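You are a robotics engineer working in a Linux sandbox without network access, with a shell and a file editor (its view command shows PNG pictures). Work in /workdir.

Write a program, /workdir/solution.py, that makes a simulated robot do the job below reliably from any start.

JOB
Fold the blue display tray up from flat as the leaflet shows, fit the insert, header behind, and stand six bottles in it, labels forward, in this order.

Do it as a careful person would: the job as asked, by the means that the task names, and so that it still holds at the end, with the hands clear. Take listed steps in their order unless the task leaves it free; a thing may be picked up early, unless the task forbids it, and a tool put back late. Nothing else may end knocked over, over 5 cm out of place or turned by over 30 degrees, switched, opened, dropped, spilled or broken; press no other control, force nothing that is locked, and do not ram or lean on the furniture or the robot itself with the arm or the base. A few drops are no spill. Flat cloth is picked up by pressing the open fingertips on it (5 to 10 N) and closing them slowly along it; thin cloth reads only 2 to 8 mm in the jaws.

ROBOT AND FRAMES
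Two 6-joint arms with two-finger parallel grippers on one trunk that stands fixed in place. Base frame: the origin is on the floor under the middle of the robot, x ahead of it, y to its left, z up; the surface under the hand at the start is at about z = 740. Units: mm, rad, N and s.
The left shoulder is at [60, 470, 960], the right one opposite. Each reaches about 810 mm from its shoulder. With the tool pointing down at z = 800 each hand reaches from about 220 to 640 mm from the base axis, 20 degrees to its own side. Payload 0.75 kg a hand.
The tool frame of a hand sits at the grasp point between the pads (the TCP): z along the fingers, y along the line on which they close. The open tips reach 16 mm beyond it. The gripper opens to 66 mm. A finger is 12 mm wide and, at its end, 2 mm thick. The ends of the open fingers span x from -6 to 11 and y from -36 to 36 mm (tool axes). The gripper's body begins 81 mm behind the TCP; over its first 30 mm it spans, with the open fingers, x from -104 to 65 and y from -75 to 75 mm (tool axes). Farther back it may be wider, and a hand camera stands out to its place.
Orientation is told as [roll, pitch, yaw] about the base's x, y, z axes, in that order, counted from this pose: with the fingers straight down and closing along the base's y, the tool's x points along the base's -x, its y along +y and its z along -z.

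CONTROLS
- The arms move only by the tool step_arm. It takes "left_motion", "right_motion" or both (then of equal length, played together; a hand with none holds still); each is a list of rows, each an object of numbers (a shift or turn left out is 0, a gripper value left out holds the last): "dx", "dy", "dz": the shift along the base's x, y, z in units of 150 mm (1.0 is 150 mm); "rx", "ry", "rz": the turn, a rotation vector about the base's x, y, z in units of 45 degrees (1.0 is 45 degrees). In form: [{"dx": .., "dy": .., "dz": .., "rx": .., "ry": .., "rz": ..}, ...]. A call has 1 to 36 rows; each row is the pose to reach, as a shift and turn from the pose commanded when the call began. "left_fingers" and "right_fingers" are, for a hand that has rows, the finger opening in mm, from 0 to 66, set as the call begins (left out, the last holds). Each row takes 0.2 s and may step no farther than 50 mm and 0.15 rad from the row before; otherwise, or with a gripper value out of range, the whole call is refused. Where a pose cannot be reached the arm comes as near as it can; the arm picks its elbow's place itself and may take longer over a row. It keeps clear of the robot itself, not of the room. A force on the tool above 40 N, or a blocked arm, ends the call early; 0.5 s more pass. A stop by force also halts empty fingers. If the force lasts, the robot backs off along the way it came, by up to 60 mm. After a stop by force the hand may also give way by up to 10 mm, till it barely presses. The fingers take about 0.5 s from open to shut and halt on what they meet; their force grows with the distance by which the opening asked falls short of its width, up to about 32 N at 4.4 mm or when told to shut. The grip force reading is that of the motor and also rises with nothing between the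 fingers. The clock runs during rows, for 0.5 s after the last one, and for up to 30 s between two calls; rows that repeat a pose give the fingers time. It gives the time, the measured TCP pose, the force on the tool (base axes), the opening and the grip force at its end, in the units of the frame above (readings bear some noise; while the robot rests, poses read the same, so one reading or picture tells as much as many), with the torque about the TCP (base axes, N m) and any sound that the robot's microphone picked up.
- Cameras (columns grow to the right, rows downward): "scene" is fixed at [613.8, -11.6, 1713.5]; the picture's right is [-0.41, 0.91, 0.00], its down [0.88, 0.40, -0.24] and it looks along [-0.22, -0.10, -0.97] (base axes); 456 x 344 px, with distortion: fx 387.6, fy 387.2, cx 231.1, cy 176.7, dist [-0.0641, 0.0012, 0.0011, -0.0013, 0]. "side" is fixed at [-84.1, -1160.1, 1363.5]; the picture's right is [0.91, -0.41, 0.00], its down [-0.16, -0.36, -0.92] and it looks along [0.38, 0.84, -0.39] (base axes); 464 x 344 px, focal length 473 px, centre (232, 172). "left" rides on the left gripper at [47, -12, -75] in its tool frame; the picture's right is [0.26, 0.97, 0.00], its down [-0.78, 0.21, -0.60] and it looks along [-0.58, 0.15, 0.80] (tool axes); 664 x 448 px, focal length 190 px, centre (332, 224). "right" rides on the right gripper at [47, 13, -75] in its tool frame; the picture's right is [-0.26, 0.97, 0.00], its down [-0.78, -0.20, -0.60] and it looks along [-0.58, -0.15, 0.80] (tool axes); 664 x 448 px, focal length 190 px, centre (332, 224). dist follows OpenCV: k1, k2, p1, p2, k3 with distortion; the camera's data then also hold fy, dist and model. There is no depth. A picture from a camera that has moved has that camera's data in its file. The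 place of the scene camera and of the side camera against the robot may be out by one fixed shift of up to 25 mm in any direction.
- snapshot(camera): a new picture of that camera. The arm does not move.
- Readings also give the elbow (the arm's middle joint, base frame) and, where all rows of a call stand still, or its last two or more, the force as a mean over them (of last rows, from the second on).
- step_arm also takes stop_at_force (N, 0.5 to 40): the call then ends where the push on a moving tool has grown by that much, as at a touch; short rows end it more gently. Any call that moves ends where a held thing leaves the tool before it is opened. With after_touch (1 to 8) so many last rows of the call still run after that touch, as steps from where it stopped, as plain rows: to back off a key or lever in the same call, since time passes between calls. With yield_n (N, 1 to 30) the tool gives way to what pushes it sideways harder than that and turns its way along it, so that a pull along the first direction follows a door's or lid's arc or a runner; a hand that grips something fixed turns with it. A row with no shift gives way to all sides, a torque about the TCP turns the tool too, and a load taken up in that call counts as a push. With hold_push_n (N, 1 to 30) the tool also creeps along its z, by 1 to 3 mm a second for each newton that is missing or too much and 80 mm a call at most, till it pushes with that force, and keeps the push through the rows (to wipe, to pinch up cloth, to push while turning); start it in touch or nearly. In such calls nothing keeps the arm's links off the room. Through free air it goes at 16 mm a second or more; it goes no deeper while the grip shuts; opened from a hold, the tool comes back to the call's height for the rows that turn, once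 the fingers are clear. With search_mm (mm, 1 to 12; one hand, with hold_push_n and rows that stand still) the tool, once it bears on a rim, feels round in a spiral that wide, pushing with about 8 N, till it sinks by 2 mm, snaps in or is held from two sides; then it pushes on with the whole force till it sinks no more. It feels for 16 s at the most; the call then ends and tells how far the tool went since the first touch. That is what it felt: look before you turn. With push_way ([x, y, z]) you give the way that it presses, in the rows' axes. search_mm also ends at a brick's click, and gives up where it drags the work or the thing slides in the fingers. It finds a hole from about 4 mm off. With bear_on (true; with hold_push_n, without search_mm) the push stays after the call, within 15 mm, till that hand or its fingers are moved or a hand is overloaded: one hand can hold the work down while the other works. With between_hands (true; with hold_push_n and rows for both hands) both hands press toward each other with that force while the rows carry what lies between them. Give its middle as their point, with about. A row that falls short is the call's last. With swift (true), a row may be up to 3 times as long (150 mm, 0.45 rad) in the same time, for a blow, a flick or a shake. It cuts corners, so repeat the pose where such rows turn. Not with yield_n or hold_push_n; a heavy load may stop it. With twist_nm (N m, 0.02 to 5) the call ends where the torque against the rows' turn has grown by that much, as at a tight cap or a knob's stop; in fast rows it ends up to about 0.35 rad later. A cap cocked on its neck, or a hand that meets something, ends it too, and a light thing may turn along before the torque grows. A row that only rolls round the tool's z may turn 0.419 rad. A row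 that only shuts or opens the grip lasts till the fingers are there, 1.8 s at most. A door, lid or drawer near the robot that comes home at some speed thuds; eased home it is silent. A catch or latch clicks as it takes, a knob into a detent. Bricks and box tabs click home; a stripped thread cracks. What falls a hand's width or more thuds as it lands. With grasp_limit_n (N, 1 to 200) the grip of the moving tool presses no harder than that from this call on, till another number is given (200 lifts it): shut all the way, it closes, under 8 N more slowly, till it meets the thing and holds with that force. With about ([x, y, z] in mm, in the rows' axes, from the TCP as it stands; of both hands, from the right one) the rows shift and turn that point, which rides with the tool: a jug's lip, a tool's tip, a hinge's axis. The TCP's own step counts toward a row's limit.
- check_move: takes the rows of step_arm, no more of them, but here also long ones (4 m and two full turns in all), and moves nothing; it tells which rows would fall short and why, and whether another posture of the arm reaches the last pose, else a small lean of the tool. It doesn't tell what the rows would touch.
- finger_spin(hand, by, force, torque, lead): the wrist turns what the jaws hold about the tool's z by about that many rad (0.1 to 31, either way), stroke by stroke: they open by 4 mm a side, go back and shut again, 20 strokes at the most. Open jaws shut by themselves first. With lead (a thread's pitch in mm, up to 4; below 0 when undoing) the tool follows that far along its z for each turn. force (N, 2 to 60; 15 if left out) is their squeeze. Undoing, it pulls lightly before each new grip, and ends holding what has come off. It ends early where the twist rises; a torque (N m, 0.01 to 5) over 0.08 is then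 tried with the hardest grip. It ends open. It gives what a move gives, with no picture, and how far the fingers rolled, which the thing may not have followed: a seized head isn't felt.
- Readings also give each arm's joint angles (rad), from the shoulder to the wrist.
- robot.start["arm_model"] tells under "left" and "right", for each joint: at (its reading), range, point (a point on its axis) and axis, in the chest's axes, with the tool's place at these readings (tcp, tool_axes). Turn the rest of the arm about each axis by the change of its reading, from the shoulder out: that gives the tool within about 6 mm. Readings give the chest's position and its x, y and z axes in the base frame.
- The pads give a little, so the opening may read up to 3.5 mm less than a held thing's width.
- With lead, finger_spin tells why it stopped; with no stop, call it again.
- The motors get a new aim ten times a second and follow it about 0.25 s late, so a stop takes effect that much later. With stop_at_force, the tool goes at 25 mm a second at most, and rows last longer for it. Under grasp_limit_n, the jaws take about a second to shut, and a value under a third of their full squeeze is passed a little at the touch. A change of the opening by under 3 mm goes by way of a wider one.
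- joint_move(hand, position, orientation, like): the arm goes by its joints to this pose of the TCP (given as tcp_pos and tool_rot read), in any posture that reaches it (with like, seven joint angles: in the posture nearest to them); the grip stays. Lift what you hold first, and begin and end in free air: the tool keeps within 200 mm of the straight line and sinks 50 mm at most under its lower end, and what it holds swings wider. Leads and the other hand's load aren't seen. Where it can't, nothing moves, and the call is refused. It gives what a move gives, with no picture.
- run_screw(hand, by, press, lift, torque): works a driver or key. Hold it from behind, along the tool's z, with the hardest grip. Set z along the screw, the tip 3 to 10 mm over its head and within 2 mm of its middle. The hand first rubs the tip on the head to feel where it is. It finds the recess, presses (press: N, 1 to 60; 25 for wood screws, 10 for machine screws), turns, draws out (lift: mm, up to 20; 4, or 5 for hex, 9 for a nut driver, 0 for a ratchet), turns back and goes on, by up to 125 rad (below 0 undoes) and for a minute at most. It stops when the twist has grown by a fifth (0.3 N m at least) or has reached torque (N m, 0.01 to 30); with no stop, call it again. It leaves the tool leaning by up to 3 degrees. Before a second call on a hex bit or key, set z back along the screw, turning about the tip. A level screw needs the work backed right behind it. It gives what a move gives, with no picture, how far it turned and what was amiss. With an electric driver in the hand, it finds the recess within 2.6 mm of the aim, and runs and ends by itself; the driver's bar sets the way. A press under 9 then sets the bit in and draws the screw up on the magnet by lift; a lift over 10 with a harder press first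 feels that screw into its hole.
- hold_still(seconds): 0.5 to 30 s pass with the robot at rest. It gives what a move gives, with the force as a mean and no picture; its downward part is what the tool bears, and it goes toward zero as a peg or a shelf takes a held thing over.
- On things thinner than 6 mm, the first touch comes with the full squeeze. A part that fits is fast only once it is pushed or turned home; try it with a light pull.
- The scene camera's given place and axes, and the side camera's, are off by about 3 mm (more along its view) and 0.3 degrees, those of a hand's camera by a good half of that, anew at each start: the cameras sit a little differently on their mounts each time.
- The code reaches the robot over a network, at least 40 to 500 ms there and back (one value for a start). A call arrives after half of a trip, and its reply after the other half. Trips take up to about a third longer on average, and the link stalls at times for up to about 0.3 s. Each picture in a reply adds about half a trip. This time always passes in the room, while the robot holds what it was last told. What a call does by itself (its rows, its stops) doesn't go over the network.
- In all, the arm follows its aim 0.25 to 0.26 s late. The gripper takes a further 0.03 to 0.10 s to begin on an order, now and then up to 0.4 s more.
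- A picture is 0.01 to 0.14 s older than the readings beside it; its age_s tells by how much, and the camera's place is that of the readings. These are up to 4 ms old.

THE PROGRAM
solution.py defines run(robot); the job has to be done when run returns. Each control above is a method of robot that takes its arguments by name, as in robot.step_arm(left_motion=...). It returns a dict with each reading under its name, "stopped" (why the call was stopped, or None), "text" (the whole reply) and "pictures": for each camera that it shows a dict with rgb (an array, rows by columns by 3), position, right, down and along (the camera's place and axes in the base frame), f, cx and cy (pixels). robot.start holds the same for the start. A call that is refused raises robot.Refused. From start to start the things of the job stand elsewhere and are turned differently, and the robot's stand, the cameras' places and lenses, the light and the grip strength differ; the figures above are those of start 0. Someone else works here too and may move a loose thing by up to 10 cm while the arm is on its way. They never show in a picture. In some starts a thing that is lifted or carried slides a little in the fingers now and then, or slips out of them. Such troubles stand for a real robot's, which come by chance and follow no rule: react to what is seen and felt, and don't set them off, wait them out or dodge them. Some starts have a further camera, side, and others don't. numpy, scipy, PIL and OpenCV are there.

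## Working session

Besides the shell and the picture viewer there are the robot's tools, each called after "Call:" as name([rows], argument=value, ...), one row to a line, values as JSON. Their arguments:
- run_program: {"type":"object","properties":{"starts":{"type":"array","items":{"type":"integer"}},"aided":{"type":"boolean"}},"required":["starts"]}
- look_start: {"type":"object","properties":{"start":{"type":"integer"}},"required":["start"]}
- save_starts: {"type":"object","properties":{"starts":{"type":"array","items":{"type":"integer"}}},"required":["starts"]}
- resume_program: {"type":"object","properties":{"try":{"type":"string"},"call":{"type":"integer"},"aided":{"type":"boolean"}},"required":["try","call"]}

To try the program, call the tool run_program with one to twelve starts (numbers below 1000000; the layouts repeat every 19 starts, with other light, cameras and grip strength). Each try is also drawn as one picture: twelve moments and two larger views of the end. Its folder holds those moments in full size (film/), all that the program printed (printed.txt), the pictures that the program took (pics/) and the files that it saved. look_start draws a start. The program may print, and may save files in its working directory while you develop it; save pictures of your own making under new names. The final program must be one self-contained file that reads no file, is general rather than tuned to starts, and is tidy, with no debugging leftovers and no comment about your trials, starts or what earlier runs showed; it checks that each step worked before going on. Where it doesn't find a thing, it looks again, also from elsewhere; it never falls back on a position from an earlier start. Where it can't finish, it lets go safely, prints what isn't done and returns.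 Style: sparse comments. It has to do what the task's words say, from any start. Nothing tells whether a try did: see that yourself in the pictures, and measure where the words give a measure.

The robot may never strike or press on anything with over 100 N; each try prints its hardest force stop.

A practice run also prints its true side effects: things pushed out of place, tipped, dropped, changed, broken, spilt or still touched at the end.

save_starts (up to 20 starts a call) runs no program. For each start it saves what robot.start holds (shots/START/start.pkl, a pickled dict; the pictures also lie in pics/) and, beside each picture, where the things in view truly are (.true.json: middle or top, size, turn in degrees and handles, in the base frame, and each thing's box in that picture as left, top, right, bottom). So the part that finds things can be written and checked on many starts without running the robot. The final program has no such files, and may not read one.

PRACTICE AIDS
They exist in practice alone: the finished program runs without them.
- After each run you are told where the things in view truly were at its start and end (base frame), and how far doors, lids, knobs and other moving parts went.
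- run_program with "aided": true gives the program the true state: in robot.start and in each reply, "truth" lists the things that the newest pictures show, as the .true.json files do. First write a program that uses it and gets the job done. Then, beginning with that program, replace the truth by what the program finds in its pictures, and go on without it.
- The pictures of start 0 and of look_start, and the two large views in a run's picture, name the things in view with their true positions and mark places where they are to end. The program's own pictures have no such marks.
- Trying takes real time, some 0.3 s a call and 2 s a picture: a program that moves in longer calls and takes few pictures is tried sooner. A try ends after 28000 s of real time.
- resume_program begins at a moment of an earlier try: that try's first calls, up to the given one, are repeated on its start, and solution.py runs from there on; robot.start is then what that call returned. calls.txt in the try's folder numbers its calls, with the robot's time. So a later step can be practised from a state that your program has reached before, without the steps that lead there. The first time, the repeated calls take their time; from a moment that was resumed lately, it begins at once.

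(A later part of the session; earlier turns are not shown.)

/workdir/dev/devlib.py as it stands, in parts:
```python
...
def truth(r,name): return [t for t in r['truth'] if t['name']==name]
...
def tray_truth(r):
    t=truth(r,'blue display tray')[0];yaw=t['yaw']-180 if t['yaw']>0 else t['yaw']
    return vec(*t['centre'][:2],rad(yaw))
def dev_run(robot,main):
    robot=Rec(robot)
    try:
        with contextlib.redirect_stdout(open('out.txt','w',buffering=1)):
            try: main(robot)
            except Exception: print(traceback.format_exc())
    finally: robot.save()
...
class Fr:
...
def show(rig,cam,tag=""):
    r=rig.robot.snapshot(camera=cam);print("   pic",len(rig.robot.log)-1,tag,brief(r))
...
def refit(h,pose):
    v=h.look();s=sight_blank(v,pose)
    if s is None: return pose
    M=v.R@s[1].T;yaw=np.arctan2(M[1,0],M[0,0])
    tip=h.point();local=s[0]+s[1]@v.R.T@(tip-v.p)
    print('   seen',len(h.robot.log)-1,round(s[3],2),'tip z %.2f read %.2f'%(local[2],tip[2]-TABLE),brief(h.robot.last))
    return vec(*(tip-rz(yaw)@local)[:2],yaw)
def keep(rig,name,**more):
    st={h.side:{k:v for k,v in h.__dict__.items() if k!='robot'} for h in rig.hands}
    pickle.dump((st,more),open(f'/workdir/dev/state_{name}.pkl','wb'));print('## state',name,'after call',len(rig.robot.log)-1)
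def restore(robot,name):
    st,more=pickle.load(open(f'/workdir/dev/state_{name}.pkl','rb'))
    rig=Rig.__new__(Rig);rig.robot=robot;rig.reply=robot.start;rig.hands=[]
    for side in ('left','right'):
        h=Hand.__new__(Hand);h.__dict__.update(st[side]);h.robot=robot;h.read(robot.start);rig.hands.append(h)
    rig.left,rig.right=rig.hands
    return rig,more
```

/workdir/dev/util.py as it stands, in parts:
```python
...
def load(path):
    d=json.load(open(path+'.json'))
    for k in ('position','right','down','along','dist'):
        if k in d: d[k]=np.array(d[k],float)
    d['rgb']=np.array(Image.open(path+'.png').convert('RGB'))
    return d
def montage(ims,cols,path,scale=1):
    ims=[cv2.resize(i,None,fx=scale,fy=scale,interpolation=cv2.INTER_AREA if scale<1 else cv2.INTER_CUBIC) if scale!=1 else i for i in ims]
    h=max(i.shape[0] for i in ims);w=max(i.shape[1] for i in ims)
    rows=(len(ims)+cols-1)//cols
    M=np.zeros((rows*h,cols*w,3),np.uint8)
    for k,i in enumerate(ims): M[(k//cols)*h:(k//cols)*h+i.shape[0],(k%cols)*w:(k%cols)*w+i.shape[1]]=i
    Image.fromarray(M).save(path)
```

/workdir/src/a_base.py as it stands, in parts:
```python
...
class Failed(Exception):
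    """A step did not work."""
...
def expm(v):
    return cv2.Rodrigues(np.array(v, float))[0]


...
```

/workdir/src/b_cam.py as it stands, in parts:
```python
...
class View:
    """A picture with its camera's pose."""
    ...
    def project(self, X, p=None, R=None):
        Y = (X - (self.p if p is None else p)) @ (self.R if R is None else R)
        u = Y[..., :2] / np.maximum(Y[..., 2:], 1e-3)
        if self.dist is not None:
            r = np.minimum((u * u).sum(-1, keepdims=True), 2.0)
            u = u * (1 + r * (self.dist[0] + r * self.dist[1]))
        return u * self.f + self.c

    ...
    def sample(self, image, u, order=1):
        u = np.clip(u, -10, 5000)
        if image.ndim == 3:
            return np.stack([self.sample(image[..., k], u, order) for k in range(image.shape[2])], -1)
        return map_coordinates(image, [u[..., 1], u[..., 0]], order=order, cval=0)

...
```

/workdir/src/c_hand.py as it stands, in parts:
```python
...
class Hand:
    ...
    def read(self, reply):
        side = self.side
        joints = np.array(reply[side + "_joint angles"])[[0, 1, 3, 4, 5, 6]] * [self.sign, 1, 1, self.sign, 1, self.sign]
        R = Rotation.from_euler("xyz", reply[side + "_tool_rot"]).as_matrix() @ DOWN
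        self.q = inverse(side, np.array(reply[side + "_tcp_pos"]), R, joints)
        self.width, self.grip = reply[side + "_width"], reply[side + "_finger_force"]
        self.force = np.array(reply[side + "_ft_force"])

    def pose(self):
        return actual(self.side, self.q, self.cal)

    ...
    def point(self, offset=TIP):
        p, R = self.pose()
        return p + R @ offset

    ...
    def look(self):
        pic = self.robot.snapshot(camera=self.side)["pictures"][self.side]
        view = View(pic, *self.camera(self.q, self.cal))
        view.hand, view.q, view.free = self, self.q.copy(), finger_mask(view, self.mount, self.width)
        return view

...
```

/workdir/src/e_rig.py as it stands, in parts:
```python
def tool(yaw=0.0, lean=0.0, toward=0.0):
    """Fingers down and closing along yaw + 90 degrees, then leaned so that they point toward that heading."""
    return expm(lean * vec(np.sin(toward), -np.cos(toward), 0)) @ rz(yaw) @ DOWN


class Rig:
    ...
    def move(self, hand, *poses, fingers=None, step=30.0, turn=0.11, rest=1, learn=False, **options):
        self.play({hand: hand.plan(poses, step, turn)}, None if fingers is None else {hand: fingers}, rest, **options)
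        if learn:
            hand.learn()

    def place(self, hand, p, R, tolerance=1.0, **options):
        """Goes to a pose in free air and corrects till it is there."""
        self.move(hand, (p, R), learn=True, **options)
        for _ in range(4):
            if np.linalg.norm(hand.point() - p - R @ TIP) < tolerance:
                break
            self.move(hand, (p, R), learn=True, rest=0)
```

Call:
resume_program(try="019_start3", call=11, aided=true)

```text
start 3: the program ran to its end; ended at 241 s after 161 calls; force stops 7, the hardest at 40 N; side effects: none; picture: runs/022_start3/film.png
truly, at the start (base frame, mm): blue display tray middle [487.0, -71.0, 741.0], turned -87.0 degrees; white display insert middle [516.0, -433.0, 802.0], turned 2.0 degrees; syrup bottle middle [324.0, 217.0, 788.0], turned -32.0 degrees; syrup bottle middle [388.0, 225.0, 788.0], turned -173.0 degrees; syrup bottle middle [580.0, 168.0, 788.0], turned -96.0 degrees; syrup bottle middle [357.0, 319.0, 788.0], turned 163.0 degrees; syrup bottle middle [515.0, 201.0, 788.0], turned -149.0 degrees; syrup bottle middle [532.0, 288.0, 788.0], turned 38.0 degrees; blue display tray front wall middle [404.0, -74.0, 741.0], turned to -0.0 degrees (shut 90.0, open 0.0); blue display tray left front ear middle [401.0, 39.0, 741.0], turned to -0.0 degrees (shut 90.0, open 0.0); blue display tray right front ear middle [411.0, -188.0, 741.0], turned to 0.0 degrees (shut 90.0, open 0.0); blue display tray left inner wall middle [479.0, 95.0, 741.0], turned to -0.0 degrees (shut 90.0, open 0.0); blue display tray left outer wall middle [481.0, 44.0, 741.0], turned to 0.0 degrees (shut 90.0, open 0.0); blue display tray left wall top middle [480.0, 70.0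, 741.0], turned to -0.0 degrees (shut 90.0, open 0.0); blue display tray right outer wall middle [492.0, -185.0, 741.0], turned to 0.0 degrees (shut 90.0, open 0.0); blue display tray right wall top middle [493.0, -211.0, 741.0], turned to -0.0 degrees (shut 90.0, open 0.0)
truly, at the end (base frame, mm): blue display tray middle [437.0, -72.0, 741.0], turned -87.0 degrees; white display insert middle [516.0, -433.0, 802.0], turned 2.0 degrees; syrup bottle middle [324.0, 217.0, 788.0], turned -32.0 degrees; syrup bottle middle [388.0, 225.0, 788.0], turned -173.0 degrees; syrup bottle middle [580.0, 168.0, 788.0], turned -96.0 degrees; syrup bottle middle [357.0, 319.0, 788.0], turned 163.0 degrees; syrup bottle middle [515.0, 201.0, 788.0], turned -149.0 degrees; syrup bottle middle [532.0, 288.0, 788.0], turned 38.0 degrees; blue display tray front wall middle [355.0, -77.0, 742.0], turned to 1.3 degrees (shut 90.0, open 0.0); blue display tray right front ear middle [363.0, -190.0, 742.0], turned to 1.3 degrees (shut 90.0, open 0.0); blue display tray right outer wall middle [443.0, -186.0, 741.0], turned to 0.4 degrees (shut 90.0, open 0.0); blue display tray right wall top middle [444.0, -212.0, 741.0], turned to 0.3 degrees (shut 90.0, open 0.0); blue display tray left front ear middle [350.0, 37.0, 742.0], turned to 0.5 degrees (shut 90.0, open 0.0); blue display tray right inner wall middle [446.0, -237.0, 742.0], turned to 0.2 degrees (shut 90.0, open 0.0); blue display tray left outer wall middle [430.0, 42.0, 741.0], turned to 0.4 degrees (shut 90.0, open 0.0); blue display tray back wall middle [519.0, -67.0, 741.0], turned to 0.2 degrees (shut 90.0, open 0.0)
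truly, parts that move: blue display tray front wall turns from 90 (shut) to 0 (open) degrees: -0 at the start, -0 to 1.4 on the way, 1.3 at the end; blue display tray left front ear turns from 90 (shut) to 0 (open) degrees: -0 at the start, -0 to 0.9 on the way, 0.5 at the end; blue display tray right front ear turns from 90 (shut) to 0 (open) degrees: 0 at the start, 0 to 1.4 on the way, 1.3 at the end; blue display tray left inner wall turns from 90 (shut) to 0 (open) degrees: -0 at the start, -0 to -0 on the way, -0 at the end; blue display tray left outer wall turns from 90 (shut) to 0 (open) degrees: 0 at the start, 0 to 0.8 on the way, 0.4 at the end; blue display tray left wall top turns from 90 (shut) to 0 (open) degrees: -0 at the start, -0 to -0 on the way, -0 at the end; blue display tray right outer wall turns from 90 (shut) to 0 (open) degrees: 0 at the start, 0 to 0.8 on the way, 0.4 at the end; blue display tray right wall top turns from 90 (shut) to 0 (open) degrees: -0 at the start, -0 to 0.3 on the way, 0.3 at the end
```

```bash
cd /workdir; W=160 ./o
```

```text
== /workdir/runs/022_start3
close in -13.7 1.7 out 47.4 0.1 w 61.2 9.1 F 17 0.4 [404.0, -94.0] 0
roll in -13.1 2.0 out 41.8 13.2 w 56.0 0.1 F 12 0.1 [403.0, -94.0] 0
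left in -13.6 9.2 out 52.1 9.6 w 65.7 0.2 F 5 0.1 [403.0, -95.0] 0
close in -15.1 1.8 out 48.7 0.2 w 63.8 9.1 F 19 0.1 [402.0, -94.0] 0
roll in -13.4 2.2 out 40.1 13.0 w 54.6 0.1 F 16 0.1 [401.0, -94.0] 0
left in -14.0 6.5 out 51.5 6.7 w 65.6 0.2 F 5 0.2 [405.0, -92.0] 0
close in -15.0 1.9 out 45.9 0.3 w 60.9 8.8 F 17 0.3 [405.0, -92.0] 0
roll in -13.5 2.2 out 40.0 13.2 w 54.6 0.1 F 15 0.1 [404.0, -92.0] 0
left in -18.0 8.5 out 48.1 8.7 w 66.1 0.0 F 3 0.1 [405.0, -92.0] 0
close in -14.7 1.8 out 46.7 0.5 w 61.4 5.1 F 18 0.2 [404.0, -92.0] 0
roll in -12.8 2.1 out 41.3 13.6 w 55.3 0.1 F 14 0.0 [403.0, -92.0] 0
left in -17.4 10.6 out 48.2 10.6 w 65.6 0.1 F 5 0.0 [403.0, -92.0] 0
close in -14.9 1.9 out 47.9 0.1 w 62.8 7.6 F 15 0.1 [403.0, -92.0] 0
roll in -12.6 2.1 out 41.3 12.9 w 55.0 0.1 F 11 0.0 [401.0, -92.0] 0
left in -15.8 8.4 out 50.0 8.8 w 65.8 0.0 F 5 0.0 [401.0, -92.0] 0
left in -15.3 8.6 out 50.5 8.8 w 65.8 0.0 F 6 0.0 [401.0, -92.0] 0
close in -13.1 1.9 out 45.9 0.3 w 59.0 5.0 F 16 0.1 [400.0, -93.0] 0
roll 0.3 pred 23 in -12.5 2.4 out 41.3 19.4 w 56.4 0.0 F 14 0.0 [400.0, -93.0] 0
roll 0.6 pred 45 in -12.3 2.9 out 33.6 34.9 w 56.0 0.1 F 14 0.0 [400.0, -93.0] 0
sq in -10.5 3.1 out 30.4 32.5 w 50.4 0.1 F 19 0.3 [398.0, -93.0] 0
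sq in -8.0 3.1 out 24.1 26.4 w 39.6 0.1 F 17 0.3 [396.0, -93.0] 0
sq in -6.2 3.2 out 17.9 20.8 w 29.8 0.0 F 13 0.3 [394.0, -93.0] 0
sq in -5.2 3.1 out 10.8 14.9 w 19.8 0.1 F 20 0.3 [394.0, -93.0] 0
sq in -5.1 3.2 out 4.7 10.6 w 12.3 0.1 F 21 0.3 [393.0, -93.0] 0
   !! 63 stopped in row 1 (right hand): the force on the tool passed its limit at 40 N (the readings are from after the stop); the commanded pose is now the mea
left in -20.3 18.6 out 45.3 17.8 w 65.6 0.0 F 6 0.8 [403.0, -90.0] 0
close in -9.6 1.6 out 50.5 -0.2 w 60.1 4.9 F 18 0.8 [401.0, -89.0] 0
roll 0.3 pred 24 in -9.1 2.4 out 46.2 18.9 w 57.7 0.0 F 16 0.8 [401.0, -89.0] 0
roll 0.6 pred 46 in -8.9 3.1 out 38.0 34.8 w 56.6 0.0 F 15 0.8 [400.0, -89.0] 0
sq in -6.8 3.3 out 30.6 29.4 w 45.6 0.1 F 17 0.8 [399.0, -90.0] 0
sq in -5.9 3.1 out 25.0 25.1 w 37.9 0.1 F 22 0.8 [398.0, -90.0] 0
sq in -5.8 2.9 out 19.2 20.7 w 30.7 0.2 F 23 0.8 [398.0, -90.0] 0
sq in -5.3 3.1 out 13.3 16.4 w 22.9 0.1 F 22 0.8 [397.0, -90.0] 0
sq in -4.9 2.9 out 7.6 11.9 w 15.4 0.0 F 22 0.8 [397.0, -89.0] 0
sq in -4.9 3.2 out 5.6 10.8 w 12.9 0.2 F 22 0.8 [397.0, -89.0] 0
left in -17.3 7.6 out 48.6 6.5 w 65.9 0.1 F 5 1.0 [411.0, -86.0] 0
close in -4.7 1.9 out 50.7 -0.0 w 55.5 4.4 F 18 1.0 [409.0, -86.0] 0
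roll 0.3 pred 24 in -4.7 2.2 out 46.1 17.8 w 53.2 0.1 F 18 1.0 [409.0, -85.0] 0
roll 0.6 pred 46 in -4.6 3.2 out 39.2 33.0 w 53.0 0.0 F 15 1.0 [409.0, -85.0] 0
sq in -3.8 3.0 out 32.9 28.9 w 44.9 0.2 F 21 1.0 [408.0, -86.0] 0
sq in -3.1 3.0 out 27.8 24.7 w 37.8 0.2 F 21 1.0 [408.0, -86.0] 0
sq in -1.8 3.2 out 20.5 18.9 w 27.2 0.1 F 13 1.0 [406.0, -86.0] 0
sq in -1.0 3.3 out 14.3 14.2 w 18.8 0.0 F 24 1.0 [406.0, -86.0] 0
sq in -0.7 2.9 out 8.6 9.6 w 11.4 0.0 F 25 1.0 [405.0, -86.0] 0
   !! 98 stopped in row 1 (right hand): the force on the tool passed its limit at 40 N (the readings are from after the stop); the commanded pose is now the mea
   !! 101 stopped in row 1 (right hand): the force on the tool passed its limit at 40 N (the readings are from after the stop); the commanded pose is now the me
left in -14.6 8.4 out 51.0 7.4 w 65.6 0.2 F 6 1.3 [420.0, -81.0] 0
close in -6.5 1.8 out 49.5 0.1 w 56.0 5.4 F 20 1.3 [418.0, -81.0] 0
roll 0.3 pred 24 in -6.5 2.1 out 44.7 17.8 w 53.6 0.0 F 18 1.3 [418.0, -81.0] 0
roll 0.6 pred 46 in -6.3 2.9 out 37.2 32.9 w 52.8 0.0 F 18 1.3 [419.0, -81.0] 0
sq in -5.8 2.9 out 30.9 29.0 w 45.0 0.1 F 21 1.3 [418.0, -81.0] 0
sq in -5.3 3.0 out 24.7 24.4 w 36.8 0.0 F 24 1.3 [417.0, -81.0] 0
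sq in -4.9 3.1 out 18.9 20.1 w 29.3 0.1 F 23 1.2 [417.0, -81.0] 0
sq in -4.3 2.8 out 13.4 15.6 w 21.8 0.0 F 23 1.2 [417.0, -81.0] 0
sq in -4.5 3.3 out 8.1 12.4 w 15.5 0.1 F 19 1.2 [417.0, -81.0] 0
sq in -4.9 3.3 out 1.4 7.8 w 7.8 0.1 F 18 1.3 [417.0, -80.0] 0
   !! 116 stopped in row 1 (right hand): the force on the tool passed its limit at 40 N (the readings are from after the stop); the commanded pose is now the me
left in -14.7 9.2 out 50.8 8.4 w 65.5 0.0 F 5 1.3 [427.0, -78.0] 0
close in -9.8 1.8 out 50.7 0.0 w 60.5 6.1 F 20 1.2 [425.0, -78.0] 0
roll 0.3 pred 24 in -9.5 2.5 out 46.1 19.5 w 58.1 0.0 F 17 1.2 [425.0, -78.0] 0
roll 0.6 pred 46 in -9.0 3.1 out 37.3 34.7 w 56.1 0.1 F 15 1.2 [425.0, -78.0] 0
sq in -7.8 3.0 out 32.4 31.5 w 49.3 0.0 F 21 1.2 [423.0, -78.0] 0
sq in -7.0 3.0 out 26.7 27.0 w 41.4 0.1 F 20 1.2 [423.0, -78.0] 0
sq in -6.3 3.3 out 20.9 22.8 w 33.5 0.1 F 23 1.2 [422.0, -78.0] 0
sq in -5.7 2.9 out 15.0 17.8 w 25.5 0.1 F 23 1.2 [421.0, -78.0] 0
sq in -5.0 3.1 out 9.1 13.3 w 17.4 0.1 F 23 1.2 [421.0, -78.0] 0
sq in -4.3 3.2 out 1.7 7.5 w 7.4 0.0 F 20 1.2 [420.0, -78.0] 0
held in -4.3 3.2 out 1.7 7.5 w 7.4 0.0 F 20 1.2 [421.0, -78.0] 0
   !! 135 stopped in row 1 (right hand): the force on the tool passed its limit at 40 N (the readings are from after the stop); the commanded pose is now the me
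left in -15.9 8.6 out 50.2 7.7 w 66.2 0.0 F 6 1.3 [433.0, -74.0] 0
close in -7.5 1.9 out 50.6 0.1 w 58.1 5.6 F 23 1.3 [431.0, -74.0] 0
roll 0.3 pred 24 in -7.3 2.4 out 45.6 18.4 w 55.3 0.2 F 20 1.3 [431.0, -74.0] 0
roll 0.6 pred 46 in -7.3 2.9 out 37.8 33.8 w 54.7 0.1 F 17 1.3 [431.0, -74.0] 0
sq in -6.2 3.1 out 32.4 30.5 w 47.4 0.1 F 22 1.3 [430.0, -75.0] 0
sq in -6.0 3.2 out 26.2 25.9 w 39.4 0.1 F 23 1.3 [429.0, -75.0] 0
sq in -5.2 3.0 out 20.1 21.0 w 31.1 0.1 F 21 1.3 [429.0, -75.0] 0
sq in -4.5 3.1 out 14.8 16.9 w 23.7 0.0 F 21 1.3 [428.0, -75.0] 0
sq in -3.9 3.1 out 8.5 12.0 w 15.2 0.1 F 23 1.3 [428.0, -75.0] 0
sq in -3.8 3.1 out 5.2 9.6 w 11.1 0.0 F 24 1.2 [427.0, -75.0] 0
   !! 156 stopped in row 1 (right hand): the force on the tool passed its limit at 40 N (the readings are from after the stop); the commanded pose is now the me
   !! 158 stopped in row 1 (right hand): the force on the tool passed its limit at 40 N (the readings are from after the stop); the commanded pose is now the me
left in -15.2 6.2 out 50.5 5.2 w 65.8 0.1 F 5 1.3 [437.0, -72.0] 0
```

```bash
cd /workdir; cat > dev/fold1.py <<'E'
def corner(s,w,side): return vec(4+5.1*side,s*w/2,16.15)
class Hinge:
    def __init__(S,rig,H,o,n,base,name):
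        S.rig,S.H,S.o,S.n,S.base,S.name=rig,H,o,n,base,name;S.t=np.cross(n,UP)
        S.s=-int(np.sign(base[:,1]@n));S.side=np.sign(-base[2,0]+1e-6)
    def inner(S,u,z,roll,w):
        R=expm(S.t*roll)@S.base
        return S.o+S.n*u+UP*(z+2.4*max(np.sin(roll),0))-R@corner(S.s,w,S.side),R
    def outer(S,u,z,roll,w):
        R=expm(S.t*roll)@S.base
        return S.o+S.n*u+UP*z-R@corner(-S.s,w,S.side),R
    def about(S,roll,depth,u=0,z=0):
        R=expm(S.t*roll)@S.base
        return S.o+UP*(.8+z)+S.n*u+expm(S.t*roll)@UP*depth-R@corner(0,0,S.side),R
    def tips(S):
        P=[S.H.point(corner(k,S.H.width,S.side))-S.o for k in (S.s,-S.s)]
        return vec(P[0]@S.n,P[0][2],P[1]@S.n,P[1][2])
    def ang(S): return ang(S.rig.reply,S.name)
    def say(S,tag):
        T=truth(S.rig.reply,'blue display tray');T=T and T[0]
        print(tag,S.tips(),'w',S.H.width,S.H.grip,'F%.0f'%np.linalg.norm(S.H.force),S.ang(),T and (T['centre'][:2],T['yaw'],T['tilt']))
def lift(G,L,top=.62,verbose=False):
    rig,H=G.rig,G.H;a=66-L-2
    def at(roll,w,z=1.8): return G.inner(-a,z,roll,w)
    def span(r): return a*np.cos(r)+np.sqrt(L*L-(a*np.sin(r))**2)-a-L
    def close():
        rig.move(H,at(-.028,66),rest=0)
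        rig.move(H,at(-.028,64),fingers=56,grasp_limit_n=9,rest=4);return H.width,G.tips()[3]
    rig.move(H,at(-.028,66,15),fingers=66,learn=True,grasp_limit_n=200)
    for k in range(5):
        rig.place(H,*at(-.028,66,5));H.contact=corner(G.s,66,G.side);H.push=vec(0,0,-13)
        w,z0=close();log=[G.ang(),w]
        rig.move(H,at(.035,w),turn=.04,rest=0);log+=[G.ang()];r=.035
        for i in range(4):
            over=G.tips()[3]-z0-1.5
            if over<.35: break
            r-=over/64;rig.move(H,at(r,w),rest=0);log+=[G.ang()]
        rig.move(H,at(r,66),fingers=66,grasp_limit_n=200,rest=0);log+=['free',G.ang()]
        w,z0=close()
        rig.move(H,*[at(r,w+span(r)) for r in (.1,.2,.3)],turn=.05);r=.3;log+=['roll',G.ang()]
        ok=H.grip>2.5
        if ok:
            rig.move(H,*[at(r,w+span(r)) for r in np.linspace(.3,top,4)[1:]],turn=.05,fingers=50,grasp_limit_n=8);r=top;log+=[G.ang()]
        H.push=vec(0,0,0);rig.move(H,at(r,H.width,3),rest=0);rig.move(H,at(r,66,9),fingers=66,grasp_limit_n=200,rest=0)
        print('lift',log,'left',G.ang())
        if ok: return True
        rig.move(H,at(0,66,9))
    raise Failed('lift')
E
cat > solution.py <<'E'
exec(open('/workdir/dev/devlib.py').read());exec(open('/workdir/dev/fold1.py').read())
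def run(robot): dev_run(robot,main)
def main(robot):
    rig,m=restore(robot,'a');Lh,H=rig.hands;pose=m['pose']
    rig.move(Lh,(vec(390,150,960),tool(-np.pi/2,.5,-np.pi/2)))
    F=Fr(pose);base=expm(np.cross(UP,F.R[:,0])*.1)@tool(F.yaw+np.pi)
    G=Hinge(rig,H,F.w(30,-58.45,0),-F.R[:,1],base,'front wall')
    lift(G,47.55);show(rig,'left')
    th=rad(G.ang());e=47.55*vec(np.cos(th),np.sin(th))
    rig.move(H,G.inner(-14,12,0,66),G.outer(e[0]+6,8,-.5,66),learn=True)
    rig.move(H,G.outer(e[0]+3,4,-.5,30),fingers=30);G.say('down')
    u=e[0]-(e[1]-4)*np.tan(.5)+1
    rig.move(H,G.outer(u,4,-.5,30));G.say('in')
    rig.move(H,G.outer(u,5,-.5,14),fingers=14);G.say('14')
    rig.move(H,G.about(-.5,30,u-14),fingers=0,grasp_limit_n=20,rest=5);G.say('pinch');show(rig,'left')
    d=30
    for r,hold in ((0,0),(0,8),(.4,0),(.7,0),(.7,8)):
        rig.move(H,G.about(r,d,u-14),turn=.06);a1=G.ang()
        if hold: rig.reply=robot.hold_still(seconds=hold)
        rig.move(H,G.about(r-.5,d,u-14),turn=.06);a2=G.ang()
        rig.move(H,G.about(r-.5,d,u-14),fingers=30,grasp_limit_n=200);print(r,hold,a1,a2,G.ang());G.say('  ')
        if r==.7 and hold: break
        rig.move(H,G.about(r-.5,d-5,u-14),fingers=0,grasp_limit_n=20,rest=5)
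    show(rig,'left');rig.reply=robot.hold_still(seconds=10);show(rig,'left')
E
```

```text
(no output)
```

Call:
resume_program(try="019_start3", call=11, aided=true)

```text
start 3: the program ran to its end; ended at 172 s after 93 calls; force stops 0; side effects: dp tray front is still touched; picture: runs/023_start3/film.png
truly, at the start (base frame, mm): blue display tray middle [487.0, -71.0, 741.0], turned -87.0 degrees; white display insert middle [516.0, -433.0, 802.0], turned 2.0 degrees; syrup bottle middle [324.0, 217.0, 788.0], turned -32.0 degrees; syrup bottle middle [388.0, 225.0, 788.0], turned -173.0 degrees; syrup bottle middle [580.0, 168.0, 788.0], turned -96.0 degrees; syrup bottle middle [357.0, 319.0, 788.0], turned 163.0 degrees; syrup bottle middle [515.0, 201.0, 788.0], turned -149.0 degrees; syrup bottle middle [532.0, 288.0, 788.0], turned 38.0 degrees; blue display tray front wall middle [404.0, -74.0, 741.0], turned to -0.0 degrees (shut 90.0, open 0.0); blue display tray left front ear middle [401.0, 39.0, 741.0], turned to -0.0 degrees (shut 90.0, open 0.0); blue display tray right front ear middle [411.0, -188.0, 741.0], turned to 0.0 degrees (shut 90.0, open 0.0); blue display tray left inner wall middle [479.0, 95.0, 741.0], turned to -0.0 degrees (shut 90.0, open 0.0); blue display tray left outer wall middle [481.0, 44.0, 741.0], turned to 0.0 degrees (shut 90.0, open 0.0); blue display tray left wall top middle [480.0, 70.0, 741.0], turned to -0.0 degrees (shut 90.0, open 0.0); blue display tray right outer wall middle [492.0, -185.0, 741.0], turned to 0.0 degrees (shut 90.0, open 0.0); blue display tray right wall top middle [493.0, -211.0, 741.0], turned to -0.0 degrees (shut 90.0, open 0.0)
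truly, at the end (base frame, mm): blue display tray middle [385.0, -88.0, 741.0], turned -91.0 degrees; white display insert middle [516.0, -433.0, 802.0], turned 2.0 degrees; syrup bottle middle [324.0, 217.0, 788.0], turned -32.0 degrees; syrup bottle middle [388.0, 225.0, 788.0], turned -173.0 degrees; syrup bottle middle [580.0, 168.0, 788.0], turned -96.0 degrees; syrup bottle middle [357.0, 319.0, 788.0], turned 163.0 degrees; syrup bottle middle [515.0, 201.0, 788.0], turned -149.0 degrees; syrup bottle middle [532.0, 288.0, 788.0], turned 38.0 degrees; blue display tray front wall middle [322.0, -88.0, 764.0], turned to 78.9 degrees (shut 90.0, open 0.0); blue display tray right front ear middle [321.0, -201.0, 763.0], turned to 0.3 degrees (shut 90.0, open 0.0); blue display tray right outer wall middle [384.0, -203.0, 741.0], turned to 0.1 degrees (shut 90.0, open 0.0); blue display tray left front ear middle [324.0, 26.0, 763.0], turned to 0.2 degrees (shut 90.0, open 0.0); blue display tray back wall middle [467.0, -89.0, 741.0], turned to 1.0 degrees (shut 90.0, open 0.0); blue display tray right inner wall middle [383.0, -254.0, 741.0], turned to -0.0 degrees (shut 90.0, open 0.0); blue display tray left outer wall middle [386.0, 26.0, 741.0], turned to 0.5 degrees (shut 90.0, open 0.0); blue display tray right back ear middle [464.0, -203.0, 741.0], turned to 0.2 degrees (shut 90.0, open 0.0)
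truly, parts that move: blue display tray front wall turns from 90 (shut) to 0 (open) degrees: -0 at the start, -0 to 129 on the way, 78.9 at the end; blue display tray left front ear turns from 90 (shut) to 0 (open) degrees: -0 at the start, -0 to 0.6 on the way, 0.2 at the end; blue display tray right front ear turns from 90 (shut) to 0 (open) degrees: 0 at the start, 0 to 0.3 on the way, 0.3 at the end; blue display tray left inner wall turns from 90 (shut) to 0 (open) degrees: -0 at the start, -0 to -0 on the way, -0 at the end; blue display tray left outer wall turns from 90 (shut) to 0 (open) degrees: 0 at the start, 0 to 0.6 on the way, 0.5 at the end; blue display tray left wall top turns from 90 (shut) to 0 (open) degrees: -0 at the start, -0 to -0 on the way, -0 at the end; blue display tray right outer wall turns from 90 (shut) to 0 (open) degrees: 0 at the start, 0 to 0.2 on the way, 0.1 at the end; blue display tray right wall top turns from 90 (shut) to 0 (open) degrees: -0 at the start, -0 to -0 on the way, 0 at the end
```

```bash
cd /workdir; W=160 ./o; ./sheet -s 0.7 -c 2
```

```text
== /workdir/runs/023_start3
lift [0.4, 63.2, 4.8, 3.2, 2.0, 'free', 1.3, 'roll', 0.5] left 0.5
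lift [0.5, 61.2, 5.2, 2.8, 1.9, 'free', 1.3, 'roll', 0.1] left 0.1
lift [0.0, 63.3, 4.4, 2.8, 2.4, 'free', 1.2, 'roll', 2.4] left 2.4
lift [2.4, 64.2, 6.7, 5.1, 3.9, 'free', 3.7, 'roll', 28.5, 50.3] left 21.7
   pic 63  fw=22 @[408.0, -92.0, 741.0] -91.0 t0
down [21.2 17.3 47.6  3. ] w 30.0 0.1 F1 21.7 ([415.0, -92.0], -91.0, 0)
in [12.3 17.3 38.6  3. ] w 30.0 0.0 F4 21.7 ([415.0, -92.0], -91.0, 0)
14 [26.2 10.6 38.4  4. ] w 13.8 0.0 F2 18.9 ([409.0, -94.0], -92.0, 3)
pinch [36.2 29.8 38.4 28.6] w 2.5 19.8 F3 49.9 ([393.0, -94.0], -93.0, 0)
   pic 69  fw=50 bw=1 @[393.0, -94.0, 741.0] -93.0 t0
0 0 77.3 55.5 38.3
   [21.3 39.6 47.9 24.6] w 30.5 0.0 F1 38.3 ([392.0, -91.0], -92.0, 0)
0 8 66.6 46.4 37.7
   [22.6 35.8 48.6 21.5] w 29.7 0.0 F1 37.7 ([397.0, -93.0], -93.0, 0)
0.4 0 110.8 83.8 58.3
   [ 9.6 35.  39.5 31.8] w 30.0 0.1 F3 58.3 ([389.0, -88.0], -91.0, 0)
0.7 0 128.4 101.0 69.7
   [ 1.4 26.9 31.1 33. ] w 30.3 0.1 F1 69.7 ([392.0, -88.0], -90.0, 0)
0.7 8 129.0 101.3 78.9
   [ 2.3 28.  31.6 33.9] w 29.9 0.2 F1 78.9 ([385.0, -89.0], -91.0, 0)
   pic 91  fw=79 bw=1 @[385.0, -89.0, 741.0] -91.0 t0
   pic 93  fw=79 bw=1 @[385.0, -88.0, 741.0] -91.0 t0
```

View /workdir/pics/sheet.png

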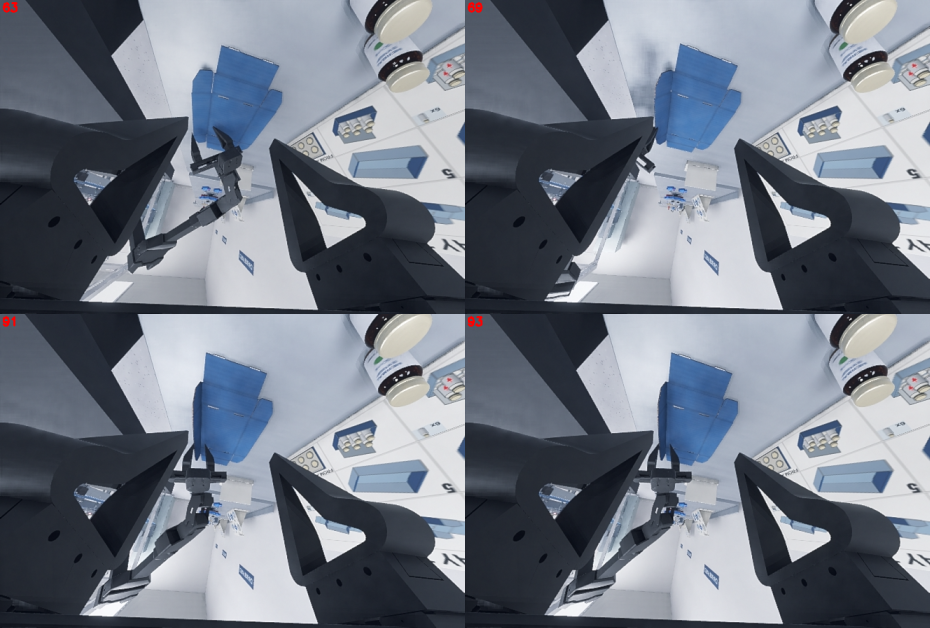

